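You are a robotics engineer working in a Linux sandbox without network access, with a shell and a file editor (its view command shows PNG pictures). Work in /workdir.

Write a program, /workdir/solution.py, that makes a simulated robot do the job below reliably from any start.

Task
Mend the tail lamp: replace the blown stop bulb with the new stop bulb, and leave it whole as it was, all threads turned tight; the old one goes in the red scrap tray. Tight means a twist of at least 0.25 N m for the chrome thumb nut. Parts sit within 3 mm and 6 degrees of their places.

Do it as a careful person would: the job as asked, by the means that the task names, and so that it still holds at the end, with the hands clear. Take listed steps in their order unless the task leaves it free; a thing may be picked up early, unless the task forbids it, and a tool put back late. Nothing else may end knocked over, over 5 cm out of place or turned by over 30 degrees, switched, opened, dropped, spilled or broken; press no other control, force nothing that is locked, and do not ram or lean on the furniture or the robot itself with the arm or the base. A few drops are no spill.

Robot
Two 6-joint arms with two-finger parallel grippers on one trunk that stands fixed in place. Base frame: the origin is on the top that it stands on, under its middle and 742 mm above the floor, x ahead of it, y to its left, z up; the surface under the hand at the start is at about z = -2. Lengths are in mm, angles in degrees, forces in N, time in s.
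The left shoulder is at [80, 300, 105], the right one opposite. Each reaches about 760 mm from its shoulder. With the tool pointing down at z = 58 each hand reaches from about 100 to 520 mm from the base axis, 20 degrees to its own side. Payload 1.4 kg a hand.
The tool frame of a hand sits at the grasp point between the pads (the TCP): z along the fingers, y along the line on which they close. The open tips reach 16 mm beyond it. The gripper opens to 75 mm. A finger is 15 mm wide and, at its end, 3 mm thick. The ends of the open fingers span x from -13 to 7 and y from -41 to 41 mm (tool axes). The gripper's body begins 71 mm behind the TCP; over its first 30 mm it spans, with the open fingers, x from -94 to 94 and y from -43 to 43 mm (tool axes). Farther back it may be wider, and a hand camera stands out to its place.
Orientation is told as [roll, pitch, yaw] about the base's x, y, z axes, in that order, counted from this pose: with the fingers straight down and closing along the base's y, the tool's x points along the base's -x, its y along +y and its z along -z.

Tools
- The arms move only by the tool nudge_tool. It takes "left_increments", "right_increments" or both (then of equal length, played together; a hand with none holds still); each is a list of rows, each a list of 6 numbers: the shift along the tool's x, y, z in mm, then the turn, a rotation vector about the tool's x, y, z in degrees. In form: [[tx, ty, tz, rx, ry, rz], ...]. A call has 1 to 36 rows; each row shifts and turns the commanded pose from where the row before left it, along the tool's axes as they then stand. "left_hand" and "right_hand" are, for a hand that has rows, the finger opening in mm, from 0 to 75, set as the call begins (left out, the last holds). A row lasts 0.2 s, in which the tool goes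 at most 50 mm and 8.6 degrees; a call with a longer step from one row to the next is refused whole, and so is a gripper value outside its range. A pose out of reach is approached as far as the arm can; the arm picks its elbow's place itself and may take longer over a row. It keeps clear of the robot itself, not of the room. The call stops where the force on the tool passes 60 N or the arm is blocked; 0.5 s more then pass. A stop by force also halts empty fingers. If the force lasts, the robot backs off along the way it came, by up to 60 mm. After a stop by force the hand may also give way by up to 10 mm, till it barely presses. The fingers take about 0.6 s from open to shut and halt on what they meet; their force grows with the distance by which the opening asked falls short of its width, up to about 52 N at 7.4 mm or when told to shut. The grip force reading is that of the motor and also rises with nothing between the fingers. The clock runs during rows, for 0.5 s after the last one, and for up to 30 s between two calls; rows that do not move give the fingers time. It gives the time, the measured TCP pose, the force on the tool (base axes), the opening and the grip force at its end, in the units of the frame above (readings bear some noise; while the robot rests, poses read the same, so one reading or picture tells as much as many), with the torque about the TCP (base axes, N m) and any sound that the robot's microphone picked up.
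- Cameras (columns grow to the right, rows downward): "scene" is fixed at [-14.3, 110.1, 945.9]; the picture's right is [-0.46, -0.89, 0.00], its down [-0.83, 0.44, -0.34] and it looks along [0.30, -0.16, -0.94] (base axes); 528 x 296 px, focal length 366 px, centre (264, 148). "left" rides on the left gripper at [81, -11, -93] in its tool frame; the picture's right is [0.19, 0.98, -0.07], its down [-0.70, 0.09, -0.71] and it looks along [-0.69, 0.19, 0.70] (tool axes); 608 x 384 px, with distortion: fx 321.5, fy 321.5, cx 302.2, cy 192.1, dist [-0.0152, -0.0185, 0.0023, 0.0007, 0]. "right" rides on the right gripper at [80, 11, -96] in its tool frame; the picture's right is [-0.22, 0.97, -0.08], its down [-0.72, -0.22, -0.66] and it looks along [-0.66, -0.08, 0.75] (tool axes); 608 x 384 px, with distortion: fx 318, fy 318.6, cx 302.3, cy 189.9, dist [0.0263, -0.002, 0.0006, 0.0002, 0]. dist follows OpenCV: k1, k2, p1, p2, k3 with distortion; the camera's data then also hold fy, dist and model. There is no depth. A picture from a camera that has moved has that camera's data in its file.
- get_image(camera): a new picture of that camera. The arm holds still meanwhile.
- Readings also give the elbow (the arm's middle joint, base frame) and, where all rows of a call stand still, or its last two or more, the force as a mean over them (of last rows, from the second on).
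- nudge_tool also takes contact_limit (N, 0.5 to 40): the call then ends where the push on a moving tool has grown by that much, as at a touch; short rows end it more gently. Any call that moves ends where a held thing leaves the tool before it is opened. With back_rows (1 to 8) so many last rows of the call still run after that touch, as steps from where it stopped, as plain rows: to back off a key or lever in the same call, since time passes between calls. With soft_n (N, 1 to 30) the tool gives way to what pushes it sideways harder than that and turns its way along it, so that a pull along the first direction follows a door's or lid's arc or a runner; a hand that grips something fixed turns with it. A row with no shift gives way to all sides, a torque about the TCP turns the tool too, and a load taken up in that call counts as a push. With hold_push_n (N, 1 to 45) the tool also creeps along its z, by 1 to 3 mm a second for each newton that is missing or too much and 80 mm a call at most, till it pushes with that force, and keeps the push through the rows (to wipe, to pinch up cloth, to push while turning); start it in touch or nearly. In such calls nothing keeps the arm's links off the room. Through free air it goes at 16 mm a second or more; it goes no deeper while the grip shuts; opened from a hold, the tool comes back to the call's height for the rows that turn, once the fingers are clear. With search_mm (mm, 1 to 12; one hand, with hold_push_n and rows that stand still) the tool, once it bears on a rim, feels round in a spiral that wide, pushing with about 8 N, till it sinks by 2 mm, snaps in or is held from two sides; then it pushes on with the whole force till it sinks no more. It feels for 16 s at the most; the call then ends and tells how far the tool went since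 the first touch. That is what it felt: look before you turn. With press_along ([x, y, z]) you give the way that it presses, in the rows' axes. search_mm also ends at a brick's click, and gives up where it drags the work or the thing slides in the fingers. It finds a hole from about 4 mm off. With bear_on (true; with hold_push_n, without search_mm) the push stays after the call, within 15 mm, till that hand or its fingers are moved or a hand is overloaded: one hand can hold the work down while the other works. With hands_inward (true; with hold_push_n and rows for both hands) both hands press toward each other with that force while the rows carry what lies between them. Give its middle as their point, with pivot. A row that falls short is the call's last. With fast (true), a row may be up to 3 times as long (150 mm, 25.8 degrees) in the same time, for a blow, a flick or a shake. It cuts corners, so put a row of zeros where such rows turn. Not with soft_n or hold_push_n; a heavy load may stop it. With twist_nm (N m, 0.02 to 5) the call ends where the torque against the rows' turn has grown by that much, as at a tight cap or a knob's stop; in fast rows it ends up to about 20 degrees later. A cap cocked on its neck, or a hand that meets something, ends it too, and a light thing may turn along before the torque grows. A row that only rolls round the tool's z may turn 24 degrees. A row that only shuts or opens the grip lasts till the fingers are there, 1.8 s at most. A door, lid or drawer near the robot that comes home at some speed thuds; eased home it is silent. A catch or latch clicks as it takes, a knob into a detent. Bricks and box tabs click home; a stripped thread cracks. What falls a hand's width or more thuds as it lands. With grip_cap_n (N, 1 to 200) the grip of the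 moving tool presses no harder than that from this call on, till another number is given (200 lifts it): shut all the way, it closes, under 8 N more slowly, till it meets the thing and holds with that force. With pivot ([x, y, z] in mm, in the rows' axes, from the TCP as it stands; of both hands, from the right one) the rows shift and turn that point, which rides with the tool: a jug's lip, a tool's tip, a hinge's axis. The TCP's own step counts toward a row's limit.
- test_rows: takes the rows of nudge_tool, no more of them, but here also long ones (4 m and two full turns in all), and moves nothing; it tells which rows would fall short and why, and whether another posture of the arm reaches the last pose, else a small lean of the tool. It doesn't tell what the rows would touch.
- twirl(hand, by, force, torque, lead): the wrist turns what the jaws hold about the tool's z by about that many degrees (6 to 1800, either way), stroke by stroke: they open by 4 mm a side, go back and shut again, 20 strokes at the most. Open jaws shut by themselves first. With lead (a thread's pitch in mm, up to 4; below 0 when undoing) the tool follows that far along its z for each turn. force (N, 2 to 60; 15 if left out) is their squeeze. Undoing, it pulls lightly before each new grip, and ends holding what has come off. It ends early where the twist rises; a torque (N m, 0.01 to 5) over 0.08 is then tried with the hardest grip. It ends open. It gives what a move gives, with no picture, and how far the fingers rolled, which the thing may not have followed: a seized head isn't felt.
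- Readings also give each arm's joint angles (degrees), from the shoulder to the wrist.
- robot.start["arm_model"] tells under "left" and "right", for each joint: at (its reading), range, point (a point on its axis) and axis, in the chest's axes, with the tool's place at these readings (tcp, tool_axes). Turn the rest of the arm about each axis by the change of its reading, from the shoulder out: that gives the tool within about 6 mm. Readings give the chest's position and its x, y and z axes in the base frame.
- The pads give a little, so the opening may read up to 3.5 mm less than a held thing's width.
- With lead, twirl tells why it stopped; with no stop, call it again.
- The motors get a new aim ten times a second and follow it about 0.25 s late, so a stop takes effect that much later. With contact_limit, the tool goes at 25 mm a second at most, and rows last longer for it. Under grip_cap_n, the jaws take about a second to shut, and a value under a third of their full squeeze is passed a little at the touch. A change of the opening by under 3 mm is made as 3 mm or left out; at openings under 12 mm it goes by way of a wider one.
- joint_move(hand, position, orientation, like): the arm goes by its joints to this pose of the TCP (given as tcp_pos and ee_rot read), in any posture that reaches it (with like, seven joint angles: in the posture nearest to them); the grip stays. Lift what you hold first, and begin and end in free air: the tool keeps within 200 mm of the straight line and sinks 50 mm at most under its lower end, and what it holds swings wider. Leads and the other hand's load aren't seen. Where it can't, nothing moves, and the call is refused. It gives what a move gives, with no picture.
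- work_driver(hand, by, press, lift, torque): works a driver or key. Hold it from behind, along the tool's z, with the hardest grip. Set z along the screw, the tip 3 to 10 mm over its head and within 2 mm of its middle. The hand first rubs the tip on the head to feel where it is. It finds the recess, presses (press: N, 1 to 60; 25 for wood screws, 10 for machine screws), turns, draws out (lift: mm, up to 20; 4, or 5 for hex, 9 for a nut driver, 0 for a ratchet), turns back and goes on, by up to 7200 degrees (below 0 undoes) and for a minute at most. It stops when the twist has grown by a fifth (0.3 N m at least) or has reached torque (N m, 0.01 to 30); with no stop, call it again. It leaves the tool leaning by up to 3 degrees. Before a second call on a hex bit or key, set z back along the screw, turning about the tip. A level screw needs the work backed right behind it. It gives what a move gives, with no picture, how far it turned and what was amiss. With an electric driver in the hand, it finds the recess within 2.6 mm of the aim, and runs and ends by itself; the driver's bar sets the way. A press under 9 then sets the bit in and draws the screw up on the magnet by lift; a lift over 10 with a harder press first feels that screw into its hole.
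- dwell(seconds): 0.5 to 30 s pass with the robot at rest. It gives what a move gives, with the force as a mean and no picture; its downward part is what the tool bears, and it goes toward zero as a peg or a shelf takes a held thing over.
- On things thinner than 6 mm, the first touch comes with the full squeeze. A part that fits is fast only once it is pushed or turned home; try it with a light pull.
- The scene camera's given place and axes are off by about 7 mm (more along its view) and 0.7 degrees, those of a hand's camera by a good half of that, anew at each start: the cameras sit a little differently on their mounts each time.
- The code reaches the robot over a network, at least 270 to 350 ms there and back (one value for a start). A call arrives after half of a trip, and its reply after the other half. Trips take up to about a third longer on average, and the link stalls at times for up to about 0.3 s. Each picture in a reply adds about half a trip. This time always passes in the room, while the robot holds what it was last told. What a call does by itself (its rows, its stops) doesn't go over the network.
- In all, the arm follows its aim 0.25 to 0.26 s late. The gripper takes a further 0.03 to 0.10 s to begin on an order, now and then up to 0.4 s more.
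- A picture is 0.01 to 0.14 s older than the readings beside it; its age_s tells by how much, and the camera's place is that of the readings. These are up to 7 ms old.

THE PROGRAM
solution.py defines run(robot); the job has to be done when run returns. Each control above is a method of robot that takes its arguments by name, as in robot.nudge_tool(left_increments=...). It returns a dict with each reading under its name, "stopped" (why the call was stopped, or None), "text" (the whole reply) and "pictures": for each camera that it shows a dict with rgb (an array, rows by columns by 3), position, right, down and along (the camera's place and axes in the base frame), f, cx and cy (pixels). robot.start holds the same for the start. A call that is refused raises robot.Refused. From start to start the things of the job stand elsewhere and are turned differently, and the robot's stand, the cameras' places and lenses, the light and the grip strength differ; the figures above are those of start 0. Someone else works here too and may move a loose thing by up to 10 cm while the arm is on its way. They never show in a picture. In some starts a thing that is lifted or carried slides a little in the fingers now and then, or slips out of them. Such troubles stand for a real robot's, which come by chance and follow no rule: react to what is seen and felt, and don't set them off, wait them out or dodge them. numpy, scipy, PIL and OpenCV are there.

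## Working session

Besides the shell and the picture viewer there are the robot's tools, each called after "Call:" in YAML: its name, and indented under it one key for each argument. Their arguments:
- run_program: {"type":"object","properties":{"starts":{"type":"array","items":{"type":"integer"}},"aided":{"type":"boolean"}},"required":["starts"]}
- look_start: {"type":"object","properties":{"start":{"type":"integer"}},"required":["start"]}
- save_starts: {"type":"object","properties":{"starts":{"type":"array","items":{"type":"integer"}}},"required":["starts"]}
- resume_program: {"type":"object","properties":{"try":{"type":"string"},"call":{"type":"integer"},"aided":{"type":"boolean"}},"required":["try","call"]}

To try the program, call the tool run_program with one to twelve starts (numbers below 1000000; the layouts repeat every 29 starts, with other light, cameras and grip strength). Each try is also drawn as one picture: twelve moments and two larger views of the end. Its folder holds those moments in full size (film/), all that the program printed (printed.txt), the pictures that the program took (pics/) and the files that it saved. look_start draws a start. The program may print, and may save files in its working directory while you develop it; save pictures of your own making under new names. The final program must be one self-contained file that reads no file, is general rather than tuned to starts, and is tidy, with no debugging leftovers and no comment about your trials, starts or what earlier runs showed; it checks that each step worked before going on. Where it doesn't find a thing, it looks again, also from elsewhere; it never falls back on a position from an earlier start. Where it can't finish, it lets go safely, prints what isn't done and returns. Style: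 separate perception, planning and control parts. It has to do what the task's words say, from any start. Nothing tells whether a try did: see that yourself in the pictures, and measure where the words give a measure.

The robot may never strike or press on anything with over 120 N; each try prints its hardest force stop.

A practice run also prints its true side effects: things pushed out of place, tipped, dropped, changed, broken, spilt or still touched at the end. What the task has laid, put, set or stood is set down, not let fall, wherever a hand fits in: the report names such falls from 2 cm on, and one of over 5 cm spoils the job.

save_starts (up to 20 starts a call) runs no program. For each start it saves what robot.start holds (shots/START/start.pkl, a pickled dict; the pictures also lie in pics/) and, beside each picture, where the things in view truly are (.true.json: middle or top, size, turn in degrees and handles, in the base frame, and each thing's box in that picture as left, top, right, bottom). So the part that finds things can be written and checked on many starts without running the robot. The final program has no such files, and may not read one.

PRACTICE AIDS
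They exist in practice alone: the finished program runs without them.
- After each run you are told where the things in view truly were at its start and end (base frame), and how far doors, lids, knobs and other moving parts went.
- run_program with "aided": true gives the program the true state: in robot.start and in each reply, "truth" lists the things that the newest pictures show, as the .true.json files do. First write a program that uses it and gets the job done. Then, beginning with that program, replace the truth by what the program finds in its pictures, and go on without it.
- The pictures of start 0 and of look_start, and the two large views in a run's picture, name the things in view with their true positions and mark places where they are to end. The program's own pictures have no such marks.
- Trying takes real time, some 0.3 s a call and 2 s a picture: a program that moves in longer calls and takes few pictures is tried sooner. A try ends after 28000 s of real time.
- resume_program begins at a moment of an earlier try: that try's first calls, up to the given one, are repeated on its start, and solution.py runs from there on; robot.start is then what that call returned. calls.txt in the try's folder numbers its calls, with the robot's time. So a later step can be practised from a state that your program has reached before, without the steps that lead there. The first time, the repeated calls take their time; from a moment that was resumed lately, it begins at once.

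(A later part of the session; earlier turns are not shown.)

```bash
cd /workdir && tail -n 48 src/20_*; head -n 72 src/30_*; cat src/40_* src/45_*
```

```text
    def _refine(self, u):
        for reach in (3.5, 3, 2.5, 2, 2, 1.5, 1.5, 1.5):
            trace = Trace(self.picture, self.shape, self.guess @ from_step(self.spread @ u), self.screen)
            if len(trace.pixels) < 8:
                return
            offsets, clarity = self.picture.edges_across(trace.pixels, trace.normals, reach)
            weights = clarity ** 2 / (1 + (offsets / (0.4 * reach)) ** 2) / self.EDGE_SIGMA ** 2
            rows = np.einsum("ni,nij->nj", trace.normals, trace.motion)
            information = rows.T @ (rows * weights[:, None])
            u = u + np.linalg.solve(self.spread.T @ information @ self.spread + np.eye(len(u)),
                                    self.spread.T @ rows.T @ (weights * offsets) - u)
        support = clarity * np.exp(-(offsets / 1.2) ** 2)
        merit = support.sum() / (len(support) + 10) - 0.002 * u @ u
        if merit > self.merit:
            self.place, self.information = self.guess @ from_step(self.spread @ u), information
            self.merit, self.match, self.count = merit, support.mean(), len(support)
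            self.strain = np.linalg.norm(u)


def ring(radius, z=0.0, x=0.0, y=0.0, corners=24, phase=0.0):
    a = np.radians(phase) + np.arange(corners) * 2 * np.pi / corners
    return np.c_[x + radius * np.cos(a), y + radius * np.sin(a), np.full(corners, z)]


def oblong(half_x, half_y, z=0.0, radius=0.0):
    """A level rectangle round the z axis, its corners rounded with that radius."""
    arc = np.radians(np.linspace(0, 90, 6 if radius else 1))
    return np.array([[sx * (half_x - radius) + radius * np.cos(a + k * np.pi / 2),
                      sy * (half_y - radius) + radius * np.sin(a + k * np.pi / 2), z]
                     for k, (sx, sy) in enumerate([(1, 1), (-1, 1), (-1, -1), (1, -1)]) for a in arc])


def block(half_x, half_y, low, high, radius=0.0):
    return Shape.solid(oblong(half_x, half_y, low, radius), oblong(half_x, half_y, high, radius))


def lathed(*profile, **options):
    """A convex solid of revolution through the (radius, z) pairs."""
    return Shape.solid(*(ring(radius, z) for radius, z in profile), **options)


def rod(a, b, radius):
    """The bulk round the line from a to b."""
    normals = unit(np.delete(lattice(*[(-1, 0, 1)] * 3), 13, axis=0))
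    return Shape(solids=[np.c_[normals, -np.maximum(normals @ a, normals @ b) - radius]])


# ======================================================================
# Perception: what the things look like. The lamp's make is always the same, but its
# size varies, so all its measures are multiplied by one factor that is found by sight.
# ======================================================================

FINGERS_DOWN = pose(np.diag([-1.0, 1.0, -1.0]))
FINGER_OUTLINE = np.array([[7.21, 16.33, -35], [7.09, 7.21, -12.97], [6.97, 2.41, 13.84], [6.97, -0.32, 13.84],
                           [-3.77, -0.32, 13.93], [-16.63, -0.26, 0], [-34.83, 1.0, -20], [-50.22, 2.05, -37]])


def finger_outline(opening):
    """The edges of both fingers that a hand camera sees, in the tool's axes."""
    one = FINGER_OUTLINE + [0, opening / 2, 0]
    return Shape.line(one, X, closed=False) + Shape.line(one * [1, -1, 1], X, closed=False)


def hand_bulk(opening, pad=0.9):
    """The fingers and the gripper's body as a screen, in the tool's axes."""
    def section(z, back, thick):
        return [[x, y + opening / 2, z] for x in (back - pad, 7.2 + pad) for y in (-0.3 - pad, thick + pad)]
    sections = [section(14 + pad, -4, 2.4), section(-13, -29, 7.2), section(-56, -76, 26), section(-72, -94, 26)]
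    bulk = Shape.solid(oblong(56, 70, -62) - 38 * X, oblong(56, 70, -75) - 38 * X)
    for side in (1, -1):
        for a, b in zip(sections, sections[1:]):
            bulk += Shape.solid(np.array(a + b) * [1, side, 1])
    return bulk.blank()


class Thing:
    """Something on the bench whose make is known; pose is None while its place isn't.

    BOXES hold it. Other things are put down ELBOW_ROOM farther from it than from anything else,
    and it is looked at from STANDOFF farther away.
    """

    ELBOW_ROOM, STANDOFF = 0.0, 0.0
    size, in_hand = 1.0, None

    def __init__(self, name, place=None):
        self.name, self.pose, self.design = name, place, self.outline()

    def outline(self):
        return Shape()

    @property
    def shape(self):
        return self.design.sized(self.size)

    @property
    def boxes(self):
        return self.size * np.array(self.BOXES, float)

    def bulk(self, margin=0.0):
        return Shape(solids=[np.c_[np.vstack([-np.eye(3), np.eye(3)]), np.r_[low, -high] - margin]
                             for low, high in self.boxes])

    def cloud(self):
        return np.vstack([lattice(*(np.linspace(a, b, 2 + int((b - a) / 18)) for a, b in box.T)) for box in self.boxes])

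    def distance(self, points):
        boxes = self.boxes
        beyond = np.abs(apply(inverse(self.pose), points)[..., None, :] - boxes.mean(1)) - np.ptp(boxes, axis=1) / 2
        return (np.linalg.norm(beyond.clip(0), axis=-1) + beyond.max(-1).clip(None, 0)).min(-1)


class Housing(Thing):
    """What is bolted to the bench. Its frame lies on the bench under its middle, x toward the red lens."""

    STUD_X, SOCKET_X, PLATE_TOP = 115.0, 39.65, 49.85
    BOXES = [((-125, -24, 0), (125, 24, PLATE_TOP)), ((7, -17, 0), (13, 17, 55)), ((66, -17, 0), (73, 17, 55)),
             ((69, -55, 0), (110, 55, 7)), ((-110, -55, 0), (-69, 55, 7)),
             ((112, -3, 0), (118, 3, 73)), ((-118, -3, 0), (-112, 3, 73))]
# ======================================================================
# Perception: where the hands truly are
# ======================================================================

SIDES = ("right", "left")


class Linkage:
    """One arm's kinematics, with the errors between its motors and its fingertips."""

    LINKS = np.array([264.04, 252.2, 74.0])
    ELBOW_BEND = 13.77
    SHOULDER_OUT = 20.0
    TCP = np.array([44.0, 0.0, 166.3])
    LOW = np.array([-148.0, -88, 2, -88, 2, -118])
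    HIGH = np.array([173.0, 118, 175, 88, 178, 118])
    # Likely size of the errors: joint zeros, sag of three joints, the foot's place, the tool's place.
    SPREAD = np.array([1.5, 1.8, 1.8, 2.2, 1.8, 3.2, 0.1, 0.25, 0.6,
                       2, 2, 2, 0.3, 0.3, 0.01, 0.8, 0.5, 0.8, 0.2, 0.2, 0.2])

    def __init__(self, side, errors=np.zeros(len(SPREAD)), stand=np.eye(4)):
        self.side, self.errors = side, errors
        self.sense = 1 if side == "right" else -1
        self.foot = stand @ shift(60, -300 * self.sense, 105) @ from_step(errors[9:15])
        self.tool = FINGERS_DOWN @ shift(*self.TCP) @ from_step(errors[15:])

    def leans(self, q):
        return np.radians(np.cumsum(q[1:4]) - [0, self.ELBOW_BEND, 0])

    def deviation(self, q):
        loads = np.cumsum((np.sin(self.leans(q)) * [9, 6, 1.2] - [0, 6, 0])[::-1])[::-1]
        return self.errors[:6] + np.r_[0, self.errors[6:9] * loads, 0, 0]

    def tool_pose(self, q):
        q = q + self.deviation(q)
        leans = self.leans(q)
        wrist = shift(self.SHOULDER_OUT + self.LINKS @ np.sin(leans), 0, self.LINKS @ np.cos(leans))
        return (self.foot @ turn(Z, self.sense * q[0]) @ wrist @ turn(Y, q[1:4].sum() - 180)
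                @ turn(X, self.sense * (90 - q[4])) @ turn(Z, -self.sense * q[5]) @ self.tool)

    def rods(self, q):
        """The column, upper arm, forearm and hand, each as two ends and a radius."""
        leans = self.leans(q + self.deviation(q))
        links = self.LINKS[:, None] * np.c_[np.sin(leans), np.zeros(3), np.cos(leans)]
        points = np.cumsum([[0, 0, -105], [self.SHOULDER_OUT, 0, 105], links[0], links[1], 2.6 * links[2]], axis=0)
        points = apply(self.foot @ turn(Z, self.sense * (q[0] + self.errors[0])), points)
        return list(zip(points, points[1:], (47, 42, 42, 65)))

    def joints_for(self, tool):
        """The joint readings at that pose; they leave the joints' range if it is out of reach."""
        wrist = inverse(self.foot) @ tool @ inverse(self.tool)
        swing = heading(wrist[:3, 3])
        m = turn(Z, -swing) @ wrist
        lean = np.pi + np.arctan2(m[0, 2], m[2, 2])
        upper, fore, last = self.LINKS
        out, up = m[0, 3] - self.SHOULDER_OUT - last * np.sin(lean), m[2, 3] - last * np.cos(lean)
        bend = np.arccos(np.clip((out ** 2 + up ** 2 - upper ** 2 - fore ** 2) / (2 * upper * fore), -1, 1))
        shoulder = np.degrees(np.arctan2(out, up) - np.arctan2(fore * np.sin(bend), upper + fore * np.cos(bend)))
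        elbow = np.degrees(bend) + self.ELBOW_BEND if bend > 0.25 else -90.0
        true = np.array([self.sense * swing, shoulder, elbow, np.degrees(lean) - shoulder - elbow,
                         90 + self.sense * np.degrees(np.arcsin(np.clip(m[1, 2], -1, 1))),
                         -self.sense * np.degrees(np.arctan2(m[1, 0], m[1, 1]))])
        return true - self.deviation(true - self.deviation(true))

    def leeway(self, q):
        """How far the joints are from the ends of their ranges."""
        return min((q - self.LOW).min(), (self.HIGH - q).min())


def camera_mount(picture, tool, opening):
    """A hand camera's pose in the tool's axes, from where it sees the fingers."""
    stated = inverse(tool) @ picture.stated
    spread = spread_about(stated, [2.4, 2.4, 5, 0.25, 0.25, 0.25])
    return inverse(Fit(picture, finger_outline(opening), inverse(stated), spread).place)


class Sighting:
    """The lamp as one hand camera saw it at given joint readings."""

    PLAY = np.array([0.7, 0.7, 0.5, 0.2, 0.2, 0.2])

    def __init__(self, side, q, in_tool, information, size):
        self.side, self.q, self.in_tool, self.size = side, q, in_tool, size
        carry = spread_about(inverse(in_tool), np.ones(6))
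        information = carry.T @ information @ carry
        self.weight = np.linalg.solve(np.eye(6) + information * self.PLAY ** 2, information)
        self.linear = None


class Calibration:
    """Both arms' errors and the lamp's size, from all sightings of the lamp.

    The bench frame, in which all places are told, lies near the robot's base frame but is tied to
    the lamp, with z = 0 on the bench. stand is the base frame in it.
    """

    def __init__(self, mounts, lamp):
        self.mounts, self.sightings = mounts, []
        self.lamp = shift(z=-lamp[2, 3]) @ lamp
        self.mean = np.r_[np.zeros(2 * len(Linkage.SPREAD)), lamp[:3, 3], heading(lamp[:3, 0]), 1.0]
        self.spread = np.r_[Linkage.SPREAD, Linkage.SPREAD, 15, 15, 4, 4, 0.05]
        self.state, self.covariance = np.zeros(len(self.mean)), np.eye(len(self.mean))
        self.linkages, self.stand, self.size = self._unpack(self.state)

    def _unpack(self, state):
        values = self.mean + self.spread * state
        stand = self.lamp @ inverse(flat_pose(*values[-5:-1]))
        linkages = {side: Linkage(side, errors, stand) for side, errors in zip(SIDES, values[:-5].reshape(2, -1))}
        return linkages, stand, values[-1]

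    def _lamp_in_camera(self, model, side, q, size):
        """Where a lamp of that size would be to look as the model has it."""
        linkages, _, true_size = model
        place = inverse(linkages[side].tool_pose(q) @ self.mounts[side]) @ self.lamp
        place[:3, 3] *= size / true_size
        return place

    def _miss(self, model, sighting):
        """The step from the tool's pose by the model to its pose by the sighting."""
        expected = self.mounts[sighting.side] @ self._lamp_in_camera(model, sighting.side, sighting.q, sighting.size)
        return step_between(inverse(expected), inverse(sighting.in_tool))

    def _neighbours(self):
        return [self._unpack(self.state + 1e-3 * axis) for axis in np.eye(len(self.state))]

    def expect(self, side, q):
        """The lamp's likely pose in a hand camera's axes and the spread of that pose."""
        place, *others = (self._lamp_in_camera(model, side, q, self.size)
                          for model in [self._unpack(self.state)] + self._neighbours())
        slopes = np.array([step_between(place, other) for other in others]).T * 1e3
        doubt = 1.5 * slopes @ self.covariance @ slopes.T + np.diag([1.5] * 3 + [0.5] * 3) ** 2
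        return place, np.linalg.cholesky(doubt)

    def add(self, side, q, fit):
        """Takes a fit of the lamp in; returns the tool's present play, as a step in its axes."""
        new = Sighting(side, q, self.mounts[side] @ fit.place, fit.information, self.size)
        self.sightings.append(new)
        for turn_number in range(4):
            model, neighbours = self._unpack(self.state), None
            normal, pull = np.eye(len(self.state)), -self.state
            for sighting in self.sightings:
                if sighting.linear is None or np.abs(sighting.linear[0] - self.state).max() > 0.4:
                    neighbours = neighbours or self._neighbours()
                    miss = self._miss(model, sighting)
                    slopes = np.array([self._miss(other, sighting) - miss for other in neighbours]).T * 1e3
                    sighting.linear = self.state, miss, slopes
                state, miss, slopes = sighting.linear
                miss = miss + slopes @ (self.state - state)
                weight = sighting.weight / (1 + miss @ sighting.weight @ miss / 20 if turn_number else 1)
                normal, pull = normal + slopes.T @ weight @ slopes, pull - slopes.T @ weight @ miss
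            self.covariance = np.linalg.inv(normal)
            self.state = self.state + self.covariance @ pull
        model = self.linkages, self.stand, self.size = self._unpack(self.state)
        return Sighting.PLAY ** 2 * (new.weight @ self._miss(model, new))


# ======================================================================
# Perception: finding things
# ======================================================================

class View:
    """A picture with its camera's pose on the bench.

    robot is the robot's bulk in the camera's axes, and joints are those of the arm that bears the camera.
    """

    def __init__(self, name, picture, camera, robot=Shape(), joints=None):
        self.name, self.picture, self.camera, self.robot, self.joints = name, picture, camera, robot, joints
        self.shows_load = False
        self.hsv = cv2.cvtColor(cv2.GaussianBlur(picture.rgb, (0, 0), 0.8), cv2.COLOR_RGB2HSV)
        self.pallor = self.hsv[..., 2] * (1 - self.hsv[..., 1])
        reach = 3 if name == "scene" else 5
        even = cv2.medianBlur(picture.rgb, reach)
        self.tint = -np.diff(np.log(cv2.GaussianBlur(even, (0, 0), reach / 5) + 4), axis=2)

    def pixels(self, points):
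        return self.picture.project(apply(inverse(self.camera), points))

    def shows(self, points):
        return self.picture.shows(apply(inverse(self.camera), points))

    def read(self, image, points):
        """The values of an image where the points show, and zero outside it."""
        pixels = (self.pixels(points) + 0.5).astype(int).clip(0, self.picture.size - 1)
        return image[pixels[..., 1], pixels[..., 0]] * self.shows(points)

    def ground(self, pixels, height=0.0):
        """Where the rays through the pixels come down to that height."""
        rays, eye = self.picture.rays(pixels) @ self.camera[:3, :3].T, self.camera[:3, 3]
        return eye + rays * (height - eye[2]) / np.minimum(rays[:, 2:], -0.02)

    def uncovered(self, things, step=4):
        """An image that is zero where the robot or these things show, and one elsewhere."""
        pixels = np.stack(np.meshgrid(*(np.arange(step / 2 - 0.5, n, step) for n in self.picture.size)), -1)
        hidden = (self.robot.at(self.camera) + things).hides(self.ground(pixels.reshape(-1, 2)), self.camera[:3, 3])
        free = cv2.erode(1 - hidden.reshape(pixels.shape[:2]).astype(np.float32), np.ones((3, 3)))
        return cv2.resize(free, tuple(self.picture.size))

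    def coloured(self, hue, spread, saturation):
        return ((1 - ramp(np.abs(wrap(self.hsv[..., 0] - hue)), spread, spread + 5))
                * ramp(self.hsv[..., 1], saturation - 0.08, saturation + 0.08))

    def fit(self, shape, guess, spread, others=Shape(), tries=4):
        """Fits a shape near a pose on the bench; the result's pose is on the bench too."""
        back = inverse(self.camera)
        spread = np.diag(spread) if np.ndim(spread) == 1 else spread
        fit = Fit(self.picture, shape, back @ guess, spread, self.robot + others.at(back), tries)
        fit.pose = self.camera @ fit.place
        return fit


def find_lamp(view):
    """The pose of the whole lamp, from an amber patch with a red one beside it, or None."""
    bright = view.hsv[..., 2] / np.median(view.hsv[..., 2])
    amber = view.coloured(31, 12, 0.64) * ramp(bright, 0.9, 1.3)
    red = view.coloured(357, 17, 0.56)
    top = lattice(np.linspace(-30, 30, 5), (-16, 0, 16), [Housing.PLATE_TOP + 28])
    spots = lattice(range(60, 520, 5), range(-420, 420, 5), [0])
    shares = view.read(amber, spots[:, None] + np.vstack([ring(r, top[0, 2], corners=8) for r in (8, 18)])).mean(1)
    spots = spots[np.argsort(-shares)[:250]]
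    guesses = []
    for yaw in range(0, 360, 6):
        near, far = (spots[:, None] + apply(turn(Z, yaw), top + x * X) for x in (0, 2 * Housing.SOCKET_X))
        scores = view.read(amber, near).mean(1) * view.read(red, far).mean(1)
        guesses += [(score, flat_pose(*spot, yaw) @ shift(Housing.SOCKET_X, 0, -5))
                    for score, spot in zip(scores, spots) if score > 0.25]
    if not guesses:
        return None
    best = max(score for score, _ in guesses)
    mean = np.mean([guess for score, guess in guesses if score > 0.85 * best], axis=0)
    fit = view.fit(Lamp(np.eye(4)).shape(), flat_pose(*mean[:3, 3], heading(mean[:3, 0])), [6, 6, 15, 1, 1, 4])
    if fit.match < 0.3:
        return None
    middle = view.ground(view.pixels(apply(fit.pose, 60 * Z)), 55)[0]
    return flat_pose(middle[0], middle[1], -5, heading(fit.pose[:3, 0]))


class BenchColour:
    """The tint of the bare bench in one camera."""

    def __init__(self, views, things):
        points = lattice(range(80, 360, 8), range(-480, 480, 8), [0])
        tints = np.vstack([np.stack([view.read(view.tint[..., k], points) for k in (0, 1)], 1)
                           [view.read(view.uncovered(things), points) > 0.99] for view in views])
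        self.mean, self.weight = np.median(tints, axis=0), np.eye(2) / 0.04 ** 2
        for _ in range(4):
            usual = tints[self._oddness(tints) < 2.6]
            self.mean = usual.mean(0)
            values, axes = np.linalg.eigh(np.cov(usual.T))
            self.weight = axes / (values + np.square([0.005, 0.025])) @ axes.T

    def _oddness(self, tints):
        return np.sqrt(((tints - self.mean) @ self.weight * (tints - self.mean)).sum(-1))

    def bare(self, view):
        """An image that is one where the bare bench shows."""
        return 1 - ramp(self._oddness(view.tint), 2.7, 4.3)

    def covered(self, view):
        """An image that is true where something shows that is no mere shadow."""
        return self._oddness(view.tint) > 7


class Search:
    """Looks for one loose thing in one view, by its colour and its figure against the bench."""

    def __init__(self, view, thing, bare, others):
        """bare is the image of the bare bench, others the bulk of the other things."""
        self.view, self.thing, self.others = view, thing, others
        self.valid = view.uncovered(others)
        self.like, self.bare = self.valid * thing.colour(view) * (1 - bare), self.valid * bare
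        self.inside, self.around = thing.size * thing.INSIDE, thing.size * thing.AROUND

    def scores(self, place, offsets=np.zeros((1, 3))):
        """From 0 to 1: how well it would match at that pose, moved by each of the offsets."""
        inside, around = (offsets[:, None] + apply(place, points) for points in (self.inside, self.around))
        like, seen = (self.view.read(image, inside).mean(1) for image in (self.like, self.valid))
        bare, rim = (self.view.read(image, around).mean(1) for image in (self.bare, self.valid))
        return ((like / (seen + 0.03) * (bare + 0.02) / (rim + 0.05)) ** 2 * ramp(seen, 0.15, 0.5)
                * self.thing.likeness(self.view, place, offsets))

    def candidates(self, middle, radius):
        """Rough poses within radius of a point, the best first, each with its score."""
        rest = self.thing.lying()
        spots = np.mgrid[-radius:radius:3.0, -radius:radius:3.0, 0:1].reshape(3, -1).T
        spots = spots[np.linalg.norm(spots, axis=1) < radius] + [middle[0], middle[1], 0]
        heart = spots + apply(rest, self.inside[0]) * Z
        spots = spots[(self.view.read(self.like, heart) > 0.6) & (spots[:, 0] > 20)]
        if np.ptp(self.inside[:, 1]) < 25:
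            spots = spots[self.view.read(self.valid - self.bare, spots[:, None] + ring(30, 10)).mean(1) < 0.55]
        spots = spots[np.random.default_rng(0).permutation(len(spots))[:1200]]
        rests = [turn(Z, yaw) @ rest for yaw in range(0, 360, self.thing.YAW_STEP)]
        offsets = np.array([spots - apply(place, self.inside[0]) * (X + Y) for place in rests])
        scores = np.array([self.scores(place, some) for place, some in zip(rests, offsets)])
        found = []
        while len(found) < 3 and scores.max(initial=0) > 0.25:
            best = np.unravel_index(scores.argmax(), scores.shape)
            near = np.linalg.norm(offsets - offsets[best], axis=2) < 40
            yaws = wrap((np.arange(len(rests)) - best[0]) * self.thing.YAW_STEP)[:, None] + 0 * scores
            top = near & (np.abs(yaws) < 35) & (scores > 0.93 * scores[best])
            found.append((flat_pose(*offsets[top].mean(0), yaws[top].mean()) @ rests[best[0]], scores[best]))
            scores[near] = 0
        return found

    def fit(self, shape, guess):
        spread = self.thing.steadied(spread_about(inverse(pose(guess[:3, :3])), self.thing.DOUBT))
        return self.view.fit(shape, guess, spread, self.others)

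    def confirm(self, guess):
        """Its exact pose near a guess, or None if it isn't there."""
        fit = self.fit(self.thing.shape, guess)
        return fit.pose if fit.sure else None

    def is_there(self):
        """Whether its colour shows where it is thought to be."""
        like, seen = (self.view.read(image, apply(self.thing.pose, self.inside)).sum() for image in (self.like, self.valid))
        return like > 0.7 * seen

    def find(self, middle, radius):
        found = sorted(self.candidates(middle, radius), key=lambda c: distance(c[0], shift(*middle)) / 600 - c[1])
        for guess, _ in found:
            fit = max((self.fit(*guise) for guise in self.thing.guises(guess)), key=lambda fit: fit.merit)
            if fit.plain or fit.sure and (self.thing.fallen or self.scores(fit.pose)[0] > 0.3):
                return fit.pose
        return None


class Clutter:
    """How high unknown things stand on the bench, carved out by the rays that reach the bare bench."""

    CELL, CORNER, CELLS = 10.0, np.array([0.0, -720, 0]), (70, 145, 32)
    UNSEEN_HEIGHT, LEAFLET_SLOPE = 60.0, 1.4

    def __init__(self, views, colours, known):
        """known is the bulk of the things that are kept track of one by one."""
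        self.points = self.CORNER + self.CELL * np.moveaxis(np.indices(self.CELLS), 0, -1)
        free, blocked = np.zeros((2, *self.CELLS))
        for view in views:
            bare = cv2.blur(colours[view.name].bare(view), (3, 3))
            verdicts = view.read(view.uncovered(known) * (2 * bare - 1), self.points)
            free, blocked = free + (verdicts > 0.7), blocked + (verdicts < -0.5) * (0.5 if view.name == "scene" else 1)
        solid = (np.cumsum(free, axis=2) == 0) & (blocked > 0)
        self.heights = (solid * (self.points[..., 2] + self.CELL)).max(2)
        self.heights = np.minimum(self.heights, ndimage.grey_opening(self.heights, 3) + self.UNSEEN_HEIGHT)
        self.bare = free[..., 0] > 0
        self.heights[~self.bare & (blocked[..., 0] < 2)] = self.UNSEEN_HEIGHT
        self.leaflet = self._lean_leaflet()
        floor = self.points[:, :, 0].reshape(-1, 3)
        covered = known.hides(floor + Z, 1e5 * Z).reshape(self.CELLS[:2])
        beside = ndimage.binary_dilation(covered, iterations=6) & (blocked[..., 0] < 2)
        self.heights[beside | ndimage.binary_dilation(covered, iterations=1)] = 0
        self.field = self.CELL * (ndimage.distance_transform_edt(self.points[..., 2] >= self.heights[..., None]) - 0.5)
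        self.elbow_room = self.CELL * ndimage.distance_transform_edt(self.bare)

    def _lean_leaflet(self):
        """Takes the longest straight foot of anything tall for that of the leaflet, which leans away.

        Sets the heights behind it to its slope, and returns its bulk.
        """
        floor = self.points[:, :, 0]
        foot = floor[ndimage.binary_dilation(self.bare) & ~self.bare & (np.linalg.norm(floor, axis=2) < 620)
                     & ndimage.binary_dilation(self.heights > 200, iterations=2)]
        lines = [(np.abs((foot - point) @ turn(Z, yaw)[:3, 0]) < 7, yaw)
                 for yaw in range(-70, 71, 2) for point in foot[::3] if point @ turn(Z, yaw)[:3, 0] > 200]
        on_line, yaw = max(lines, key=lambda line: line[0].sum(), default=(np.zeros(0), 0))
        if on_line.sum() < 15:
            return Shape()
        frame = flat_pose(*foot[on_line].mean(0), yaw)
        left, right = np.percentile(apply(inverse(frame), foot[on_line])[:, 1], [2, 98])
        behind, along, _ = np.moveaxis(apply(inverse(frame), floor), -1, 0)
        covered = (along > left - 60) & (along < right + 60) & (behind > -30)
        slope = self.LEAFLET_SLOPE * behind.clip(0) + 10
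        self.heights[covered] = np.minimum(self.heights, slope)[covered]
        covered &= (along > left) & (along < right) & (behind > 5)
        self.heights[covered], self.bare[covered] = slope[covered], False
        return Shape.solid(lattice([0, 200], [left, right], [0]), lattice([200], [left, right], [280])).at(frame).blank()

    def look_up(self, table, points):
        where = np.moveaxis((points - self.CORNER) / self.CELL, -1, 0)[:table.ndim]
        return ndimage.map_coordinates(table, where, order=1, mode="nearest")

    def add(self, middle, radius, height=30.0):
        """Notes that something has turned up there."""
        away = np.linalg.norm((self.points - middle)[..., :2], axis=-1) - radius
        self.field = np.minimum(self.field, np.maximum(away, self.points[..., 2] - height))
        self.elbow_room = np.minimum(self.elbow_room, away[..., 0])

    def distance(self, points):
        return self.look_up(self.field, points)

    def room(self, points):
        """How far the bench was seen bare all round the points."""
        return self.look_up(self.elbow_room, points)
```

```bash
cd /workdir && cat src/50_* src/60_*
```

```text
# ======================================================================
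# Perception: all that is known of the bench
# ======================================================================

class Bench:
    """Keeps track of the hands, the lamp, the loose things and the clutter, picture by picture."""

    def __init__(self, mounts, lamp):
        self.calibration = Calibration(mounts, lamp)
        self.lamp, self.tray = Lamp(self.calibration.lamp), Tray("scrap tray")
        self.colours, self.clutter = {}, None

    def things(self, but=None):
        """The things whose places are known, other than what a hand holds."""
        return [thing for thing in [self.lamp.housing, self.tray] + self.lamp.parts
                if thing is not but and thing.pose is not None and thing.in_hand is None]

    def bulk(self, but=None, margin=0.0):
        return sum((thing.bulk(margin).at(thing.pose) for thing in self.things(but)), Shape())

    def mast(self):
        """The camera mast between the arms, as rods."""
        foot, collar, top = apply(self.calibration.stand, [[0, 0, 0], [0, 0, 55], [-30, 0, 500]])
        return [(foot, collar, 62), (collar, top, 30)]

    def scene_view(self, picture, joints):
        """The fixed camera's view, set right by where it shows the lamp."""
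        view = View("scene", picture, self.calibration.stand @ picture.stated)
        fit = view.fit(self.lamp.shape(), self.lamp.housing.pose, [15, 15, 0.01, 0.01, 0.01, 1])
        if fit.match > 0.3:
            view.camera = self.lamp.housing.pose @ inverse(fit.place)
        rods = self.mast() + [r for side in SIDES for r in self.calibration.linkages[side].rods(joints[side])]
        view.robot = sum((rod(a, b, radius + 10) for a, b, radius in rods), Shape()).at(inverse(view.camera))
        return view

    def hand_view(self, side, picture, joints, opening, load):
        linkages, mount = self.calibration.linkages, self.calibration.mounts[side]
        camera = linkages[side].tool_pose(joints[side]) @ mount
        hand = hand_bulk(opening) + (load.bulk(1.5).at(load.in_hand) if load else Shape())
        rods = self.mast() + [r for s in SIDES for r in linkages[s].rods(joints[s])[:2 if s == side else 4]]
        body = sum((rod(*r) for r in rods if distance_to_rod(camera[:3, 3], *r) > 25), Shape())
        return View(side, picture, camera, hand.at(inverse(mount)) + body.at(inverse(camera)), joints[side])

    def fit_lamp(self, view):
        return Fit(view.picture, self.lamp.shape(), *self.calibration.expect(view.name, view.joints), view.robot)

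    def sight(self, view):
        """Learns what it can from the lamp in a hand's view; returns the tool's present play."""
        fit, play = self.fit_lamp(view), np.zeros(6)
        if fit.count > 60 and fit.match > 0.31 + 10 / fit.count:
            play = self.calibration.add(view.name, view.joints, fit)
            self.lamp.resize(self.calibration.size)
        self.place_camera(view, play)
        return play

    def place_camera(self, view, play=np.zeros(6)):
        tool = self.calibration.linkages[view.name].tool_pose(view.joints) @ from_step(play)
        view.camera = tool @ self.calibration.mounts[view.name]

    def calibrate(self, views):
        """Takes in the first views, the plainest one first."""
        fits = [self.fit_lamp(view) for view in views]
        for index in np.argsort([(0.35 - fit.match) * fit.count for fit in fits]):
            self.sight(views[index])
        for view in views:
            self.place_camera(view)

    def learn_colours(self, views):
        for name in {view.name for view in views}:
            self.colours[name] = BenchColour([view for view in views if view.name == name], self.bulk())

    def map_clutter(self, views):
        self.clutter = Clutter(views, self.colours, self.bulk(margin=3))

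    def search(self, thing, view):
        others = self.bulk(but=thing, margin=1) + self.clutter.leaflet
        return Search(view, thing, self.colours[view.name].bare(view), others)

    def leads(self, thing, views):
        """Points where the views show something like the thing, the likeliest first."""
        found = [c for view in views for c in self.search(thing, view).candidates((200, 0), 640)]
        leads = []
        while found:
            best, _ = max(found, key=lambda c: sum(score ** 3 for place, score in found if distance(place, c[0]) < 30))
            leads.append(best[:3, 3])
            found = [c for c in found if distance(c[0], best) > 50]
        return leads

    def follow_load(self, part, view, opening):
        """Finds how a part lies in the fingers now; tells whether it was seen."""
        tool = view.camera @ inverse(self.calibration.mounts[view.name])
        view = View(view.name, view.picture, view.camera, hand_bulk(opening).at(inverse(view.camera) @ tool))
        pads = inverse(part.in_hand) @ shift(z=9)
        fits = [view.fit(part.shape, tool @ part.in_hand, part.steadied(spread_about(pads, np.multiply(part.SLACK, k))),
                         self.bulk()) for k in (1, [3, 1, 3, 1, 4, 1])]
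        best = fits[1] if fits[1].merit > fits[0].merit + 0.06 else fits[0]
        if best.sure:
            part.in_hand = inverse(tool) @ best.pose
        return best.sure

    def height_in_seat(self, part, view, expected):
        """How far above its seat a part is seen, square over it; None if it isn't seen so."""
        spread = part.steadied(np.diag(part.PLAY))
        fit = view.fit(part.shape, raised(part.seat, expected), spread, self.bulk(but=part))
        offset = step_between(part.seat, fit.pose)
        square = np.linalg.norm(offset[:2]) < 2.8 and np.linalg.norm(offset[3:]) < 5
        return offset[2] if fit.sure and square else None

    def hunt(self, part, views):
        """The pose of a part that has fallen on the lamp, by its edges in several views; or None."""
        others = self.lamp.shape().at(self.lamp.housing.pose).blank()
        wide, near, tight = (part.steadied(spread_about(shift(*part.middle), np.repeat(sigmas, 3)))
                             for sigmas in ((9, 11 - part.SPAN / 20), (2.5, 3), (0.8, 1)))
        fits = [view.fit(part.shape, guess, wide, others, 2) for view, guess in zip(itertools.cycle(views), part.mishaps(240))]
        best, most = None, 0.39
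        for fit in sorted(fits, key=lambda fit: -fit.merit)[:30]:
            for view in views * 2:
                other = view.fit(part.shape, fit.pose, near, others, 2)
                fit = other if other.merit > 0.25 else fit
            again = [view.fit(part.shape, fit.pose, tight, others, 0) for view in views]
            merit = sum(f.match * f.count for f in again) / sum(f.count + 15 for f in again)
            if merit > most:
                best, most = fit.pose, merit
        return best

    def is_bare(self, view, points):
        """Whether nothing shows on the bench at those of the points that are in sight."""
        valid = view.uncovered(self.bulk(margin=2))
        covered = view.read(valid * self.colours[view.name].covered(view), points)
        return (covered > 0.7).sum() < 3 + 0.01 * len(points)


# ======================================================================
# Planning
# ======================================================================

REST = np.array([-55.0, -15, 106, 86, 90, 0])

# How a part is to be taken: by which arm, from which of its alike poses, with which grasp, and where to.
Carry = namedtuple("Carry", "cost side start grasp goals")


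class Trouble(Exception):
    """A step did not work, or no way to do it was found."""


class NoWay(Trouble):
    """A hand can't get to where it should."""


@functools.lru_cache(maxsize=None)
def hand_balls(side, opening):
    """Balls (x, y, z, radius) that cover a hand and its camera, in the tool's axes."""
    balls = [(x, y, z, 22) for x, y, z in lattice((-72, -44, -14), (-21, 21), (-93, -125))]
    balls += [(-44, 0, -166, 36), (30, 0, -100, 14), (58, 0, -103, 15), (86, 17 if side == "right" else -17, -108, 16)]
    balls += [(*point, 0) for point in lattice((-94, -74), np.linspace(-42, 42, 5), [-56])]
    for z, back, thick in ((16, -4, 3), (2, -15, 5), (-13, -29, 7), (-35, -55, 16), (-46, -80, 21), (-56, -96, 24)):
        across = np.outer([1, -1], [opening / 2, opening / 2 + thick]).ravel()
        balls += [(*point, 0) for point in lattice(np.linspace(7, back, 2 + (7 - back) // 16), across, [z])]
    return np.array(balls)


class Stroke:
    """The arc through which one hand turns a nut, anticlockwise as yaws rise."""

    def __init__(self, nut, side, grasp, yaws):
        self.nut, self.side, self.grasp, self.yaws = nut, side, grasp, yaws

    def tool(self, yaw, height):
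        return raised(self.nut.seat, height) @ turn(Z, yaw) @ self.grasp


class Planner:
    """Chooses postures, routes, grasps and places for one arm, while the other is at REST."""

    def __init__(self, bench):
        self.bench, self.shunned = bench, {side: [] for side in SIDES}

    def linkage(self, side):
        return self.bench.calibration.linkages[side]

    def gaps(self, side, q, opening, load=None, ignore=None):
        """How far each piece of the hand and of its load is from the nearest obstacle."""
        balls = hand_balls(side, round(opening))
        if load:
            balls = np.vstack([balls, np.pad(apply(load.in_hand, load.cloud()), ((0, 0), (0, 1)))])
        points = apply(self.linkage(side).tool_pose(q), balls[:, :3])
        idle = self.linkage(SIDES[side == "right"])
        rods = self.linkage(side).rods(q)[:2] + self.bench.mast() + [(a, b, r + 20) for a, b, r in idle.rods(REST)]
        gaps = [points[:, 2] + 4, self.bench.clutter.distance(points) + 1]
        gaps += [distance_to_rod(points, *r) - 3 for r in rods]
        gaps += [thing.distance(points) for thing in self.bench.things(but=ignore)]
        return np.min(gaps, axis=0) - balls[:, 3]

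    def effort(self, side, tools, opening, ignore=None, margin=0.0):
        """The cost of holding the tool at each of these poses; infinite if that can't be done."""
        postures = [self.linkage(side).joints_for(tool) for tool in tools]
        leeway = min(min(self.linkage(side).leeway(q), 98 - q[0], (q[2] - 24) / 3) for q in postures)
        if leeway < 2.5:
            return np.inf
        cost = 30 / leeway
        for q in postures:
            gaps = self.gaps(side, q, opening, ignore=ignore) - margin
            if gaps.min() < 0:
                return np.inf
            cost += 1.5 * np.sqrt(np.sum(ramp(-gaps, -14, 0) ** 4))
        return cost

    def handling(self, side, part, tool):
        """The cost of coming straight down to a part and leaving straight up."""
        nearness = sum(np.exp(-np.sum(step_between(tool, bad) ** 2) / 25 ** 2) for bad in self.shunned[side])
        return 25 * nearness + self.effort(side, [tool, raised(tool, part.RISE)], part.opening, part)

    def lifted(self, side, q, height):
        """The posture with the fingers that much higher, pointing outward as far as the wrist needs."""
        linkage = self.linkage(side)
        tool = raised(linkage.tool_pose(q), height)
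        across = unit(np.cross(tool[:3, 3] - linkage.foot[:3, 3], Z))
        postures = (linkage.joints_for(pose(turn(across, pitch)[:3, :3] @ tool[:3, :3], tool[:3, 3]))
                    for pitch in range(0, 50, 5))
        return next((p for p in postures if linkage.leeway(p) > 1), q)

    def route(self, side, start, goal, opening, load):
        """Postures to pass, the goal last."""
        def drawn_in(q, roll):
            return np.r_[q[0], 0, 80, 80, 90, roll]

        def cost(route):
            length, closest = 0, []
            for a, b in zip([start] + route, route):
                span = np.linalg.norm((b - a) * [6, 6, 5, 3, 2.5, 1.8])
                length += span + 30
                closest += [self.gaps(side, q, opening, load).min() for q in np.linspace(a, b, 2 + int(span / 14))]
            closest = np.array(closest)
            if closest.min() < min(3, closest[0] - 1.5, closest[-1] - 1.5):
                return np.inf
            return length + 3 * np.sum((16 - closest).clip(0) ** 2)

        routes = [[goal]]
        for height in (30, 65, 110):
            up, over = self.lifted(side, start, height), self.lifted(side, goal, height)
            routes += [[up, goal], [over, goal], [up, over, goal]]
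        up, over = self.lifted(side, start, 40), self.lifted(side, goal, 40)
        routes += [[up, drawn_in(start, start[5]), drawn_in(goal, goal[5]), over, goal],
                   [drawn_in(start, start[5]), drawn_in(goal, goal[5]), goal]]
        best, least = None, np.inf
        for route in routes:
            bound = np.linalg.norm(np.diff([start] + route, axis=0) * [6, 6, 5, 3, 2.5, 1.8], axis=1).sum()
            if bound + 30 * len(route) < least:
                best, least = min((best, least), (route, cost(route)), key=lambda choice: choice[1])
        if best is None:
            raise NoWay("the hand has no free way")
        return best

    def viewpoint(self, side, point, thing, yaw=0):
        """The cost and the tool's pose for a clear look at a point, from about that side."""
        outward = heading(point - self.linkage(side).foot[:3, 3])
        others = self.bench.bulk(but=thing)
        ways = itertools.product(range(-105, 106, 35), (-12, 8, 22, 36, 50), (65, 100, 150))
        choices = sorted((abs(turned - yaw) / 15 + abs(pitch - 8) / 8 + back / 25, turned, pitch, back + thing.STANDOFF)
                         for turned, pitch, back in ways)
        best = np.inf, None
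        for cost, turned, pitch, back in choices:
            if cost >= best[0]:
                break
            tool = flat_pose(*point, outward) @ turn(Y, -pitch) @ turn(Z, turned) @ FINGERS_DOWN
            tool = tool @ shift(0.5 * back - 5, 0, -back)
            eye = apply(tool, self.bench.calibration.mounts[side][:3, 3])
            cost += max(angle_between(eye - point, Z) - 35, 0) / 4
            cost += 30 * others.hides(point + ring(18, corners=8), eye).mean()
            cost += 2 * self.effort(side, [tool], 75, margin=12)
            if cost < best[0]:
                best = cost, tool
        return best

    def destination(self, side, part, grasp, goals, limit=np.inf):
        """The cost and the best of the goals, which are poses with costs, for a part held in that grasp."""
        best = np.inf, None
        for goal, cost in sorted(goals, key=lambda choice: choice[1]):
            if cost >= min(best[0], limit):
                break
            cost += self.handling(side, part, goal @ grasp)
            if cost < best[0]:
                best = cost, goal
        return best

    def direct_carry(self, part, start, goals, seating, endings=None):
        """The best way to take a part at start to one of the goals in one go. endings keeps costs for reuse."""
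        best, endings = Carry(np.inf, None, None, None, goals), {} if endings is None else endings
        grasps = sorted((g for g in part.grasps() if g[2] or not seating), key=lambda g: g[1])
        for (number, (grasp, own, _)), side in itertools.product(enumerate(grasps), SIDES):
            if own + endings.get((number, side), 0) >= best.cost:
                continue
            cost, place = self.destination(side, part, grasp, [(p, own) for p in part.alike(start)], best.cost)
            if cost < best.cost:
                if (number, side) not in endings:
                    endings[number, side] = self.destination(side, part, grasp, goals)[0]
                if cost + endings[number, side] < best.cost:
                    best = Carry(cost + endings[number, side], side, place, grasp, goals)
        return best

    def carry(self, part, goals, seating):
        """As direct_carry; where that fails, the goals are places from which it will work."""
        carry = self.direct_carry(part, part.pose, goals, seating)
        if carry.side is None:
            carry = self.direct_carry(part, part.pose, self.stopovers(part, goals, seating), False)
        for tilt in (0, 25, 45, 90, 105)[:5 if part.TUMBLES else 1]:
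            if carry.side is None:
                rest = part.resting(turn(Y, tilt)) if tilt else None
                elsewhere = [spot for spot in self.spots(part, goals[0][0], rest=rest) if distance(spot[0], part.pose) > 60]
                carry = self.direct_carry(part, part.pose, elsewhere, False)
        if carry.side is None:
            raise Trouble(f"the {part.name} can't be reached")
        return carry

    def stopovers(self, part, goals, seating):
        """Places on the bench from which the part can be taken to the goals."""
        endings = {}
        spots = [(spot, cost + self.direct_carry(part, spot, goals, seating, endings).cost)
                 for spot, cost in self.spots(part, goals[0][0], apart=70, count=14)]
        return [spot for spot in spots if spot[1] < np.inf]

    def spots(self, part, near, reserved=(), apart=25, count=30, rest=None):
        """Poses with costs in which the part can be put by on the bare bench, clear of the reserved points."""
        floor = self.bench.clutter.points[:, :, 0]
        room = [self.bench.clutter.room(floor) - 5]
        room += [thing.distance(floor + 3 * Z) - thing.ELBOW_ROOM for thing in self.bench.things(but=part)]
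        room += [distance_to_rod(floor, *r) - 35 for r in self.bench.mast()[:1] + [self.linkage(s).rods(REST)[0] for s in SIDES]]
        room += [np.linalg.norm((floor - point)[..., :2], axis=2) - 10 for point in reserved]
        room = np.min(room, axis=0)
        middles = floor[(room > 20) & (floor[..., 0] > 95)]
        reach = np.min([np.linalg.norm((middles - self.linkage(s).foot[:3, 3])[:, :2], axis=1) for s in SIDES], axis=0)
        spots, lying = [], part.lying() if rest is None else rest
        for yaw in range(0, 360, 15 if part.WAYS == 2 else 30):
            rest = turn(Z, heading(part.seat[:3, 0]) + yaw) @ lying
            least = self.bench.clutter.look_up(room, middles[:, None] + apply(rest, part.cloud())).min(1)
            costs = (np.linalg.norm((middles - near[:3, 3])[:, :2], axis=1) / 40 + (40 - least).clip(0) ** 2 / 60
                     + (np.abs(reach - 290) - 80).clip(0) / 15 + np.where(least < 12, np.inf, 0))
            for _ in range(count):
                if costs.min(initial=np.inf) == np.inf:
                    break
                middle = middles[costs.argmin()]
                spots.append((shift(*middle) @ rest, costs.min()))
                costs[np.linalg.norm(middles - middle, axis=1) < apart] = np.inf
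        return spots

    @staticmethod
    def places_in(tray, part):
        """Poses with costs in which the part can be let go in the middle of the tray."""
        return [(flat_pose(*tray.pose[:2, 3], tray.FLOOR, yaw) @ shift(8) @ setting, cost)
                for setting, cost in part.settings() for yaw in range(0, 360, 20)]

    def stroke(self, nut):
        """The longest easy arc in which a hand can turn the nut."""
        best, least = None, np.inf
        for (grasp, own, _), side in itertools.product(nut.grasps(), SIDES):
            costs = np.tile([self.handling(side, nut, nut.seat @ turn(Z, yaw) @ grasp) for yaw in range(0, 360, 10)], 2)
            for first, count in itertools.product(range(36), range(3, 21)):
                cost = 3 * own + costs[first:first + count + 1].max() + 200 / count
                if cost < least:
                    yaws = np.linspace(first, first + count, 2 + int(count / 0.72)) * 10
                    best, least = Stroke(nut, side, grasp, yaws), cost
        if best is None:
            raise Trouble(f"no hand can turn the {nut.name}")
        return best
```

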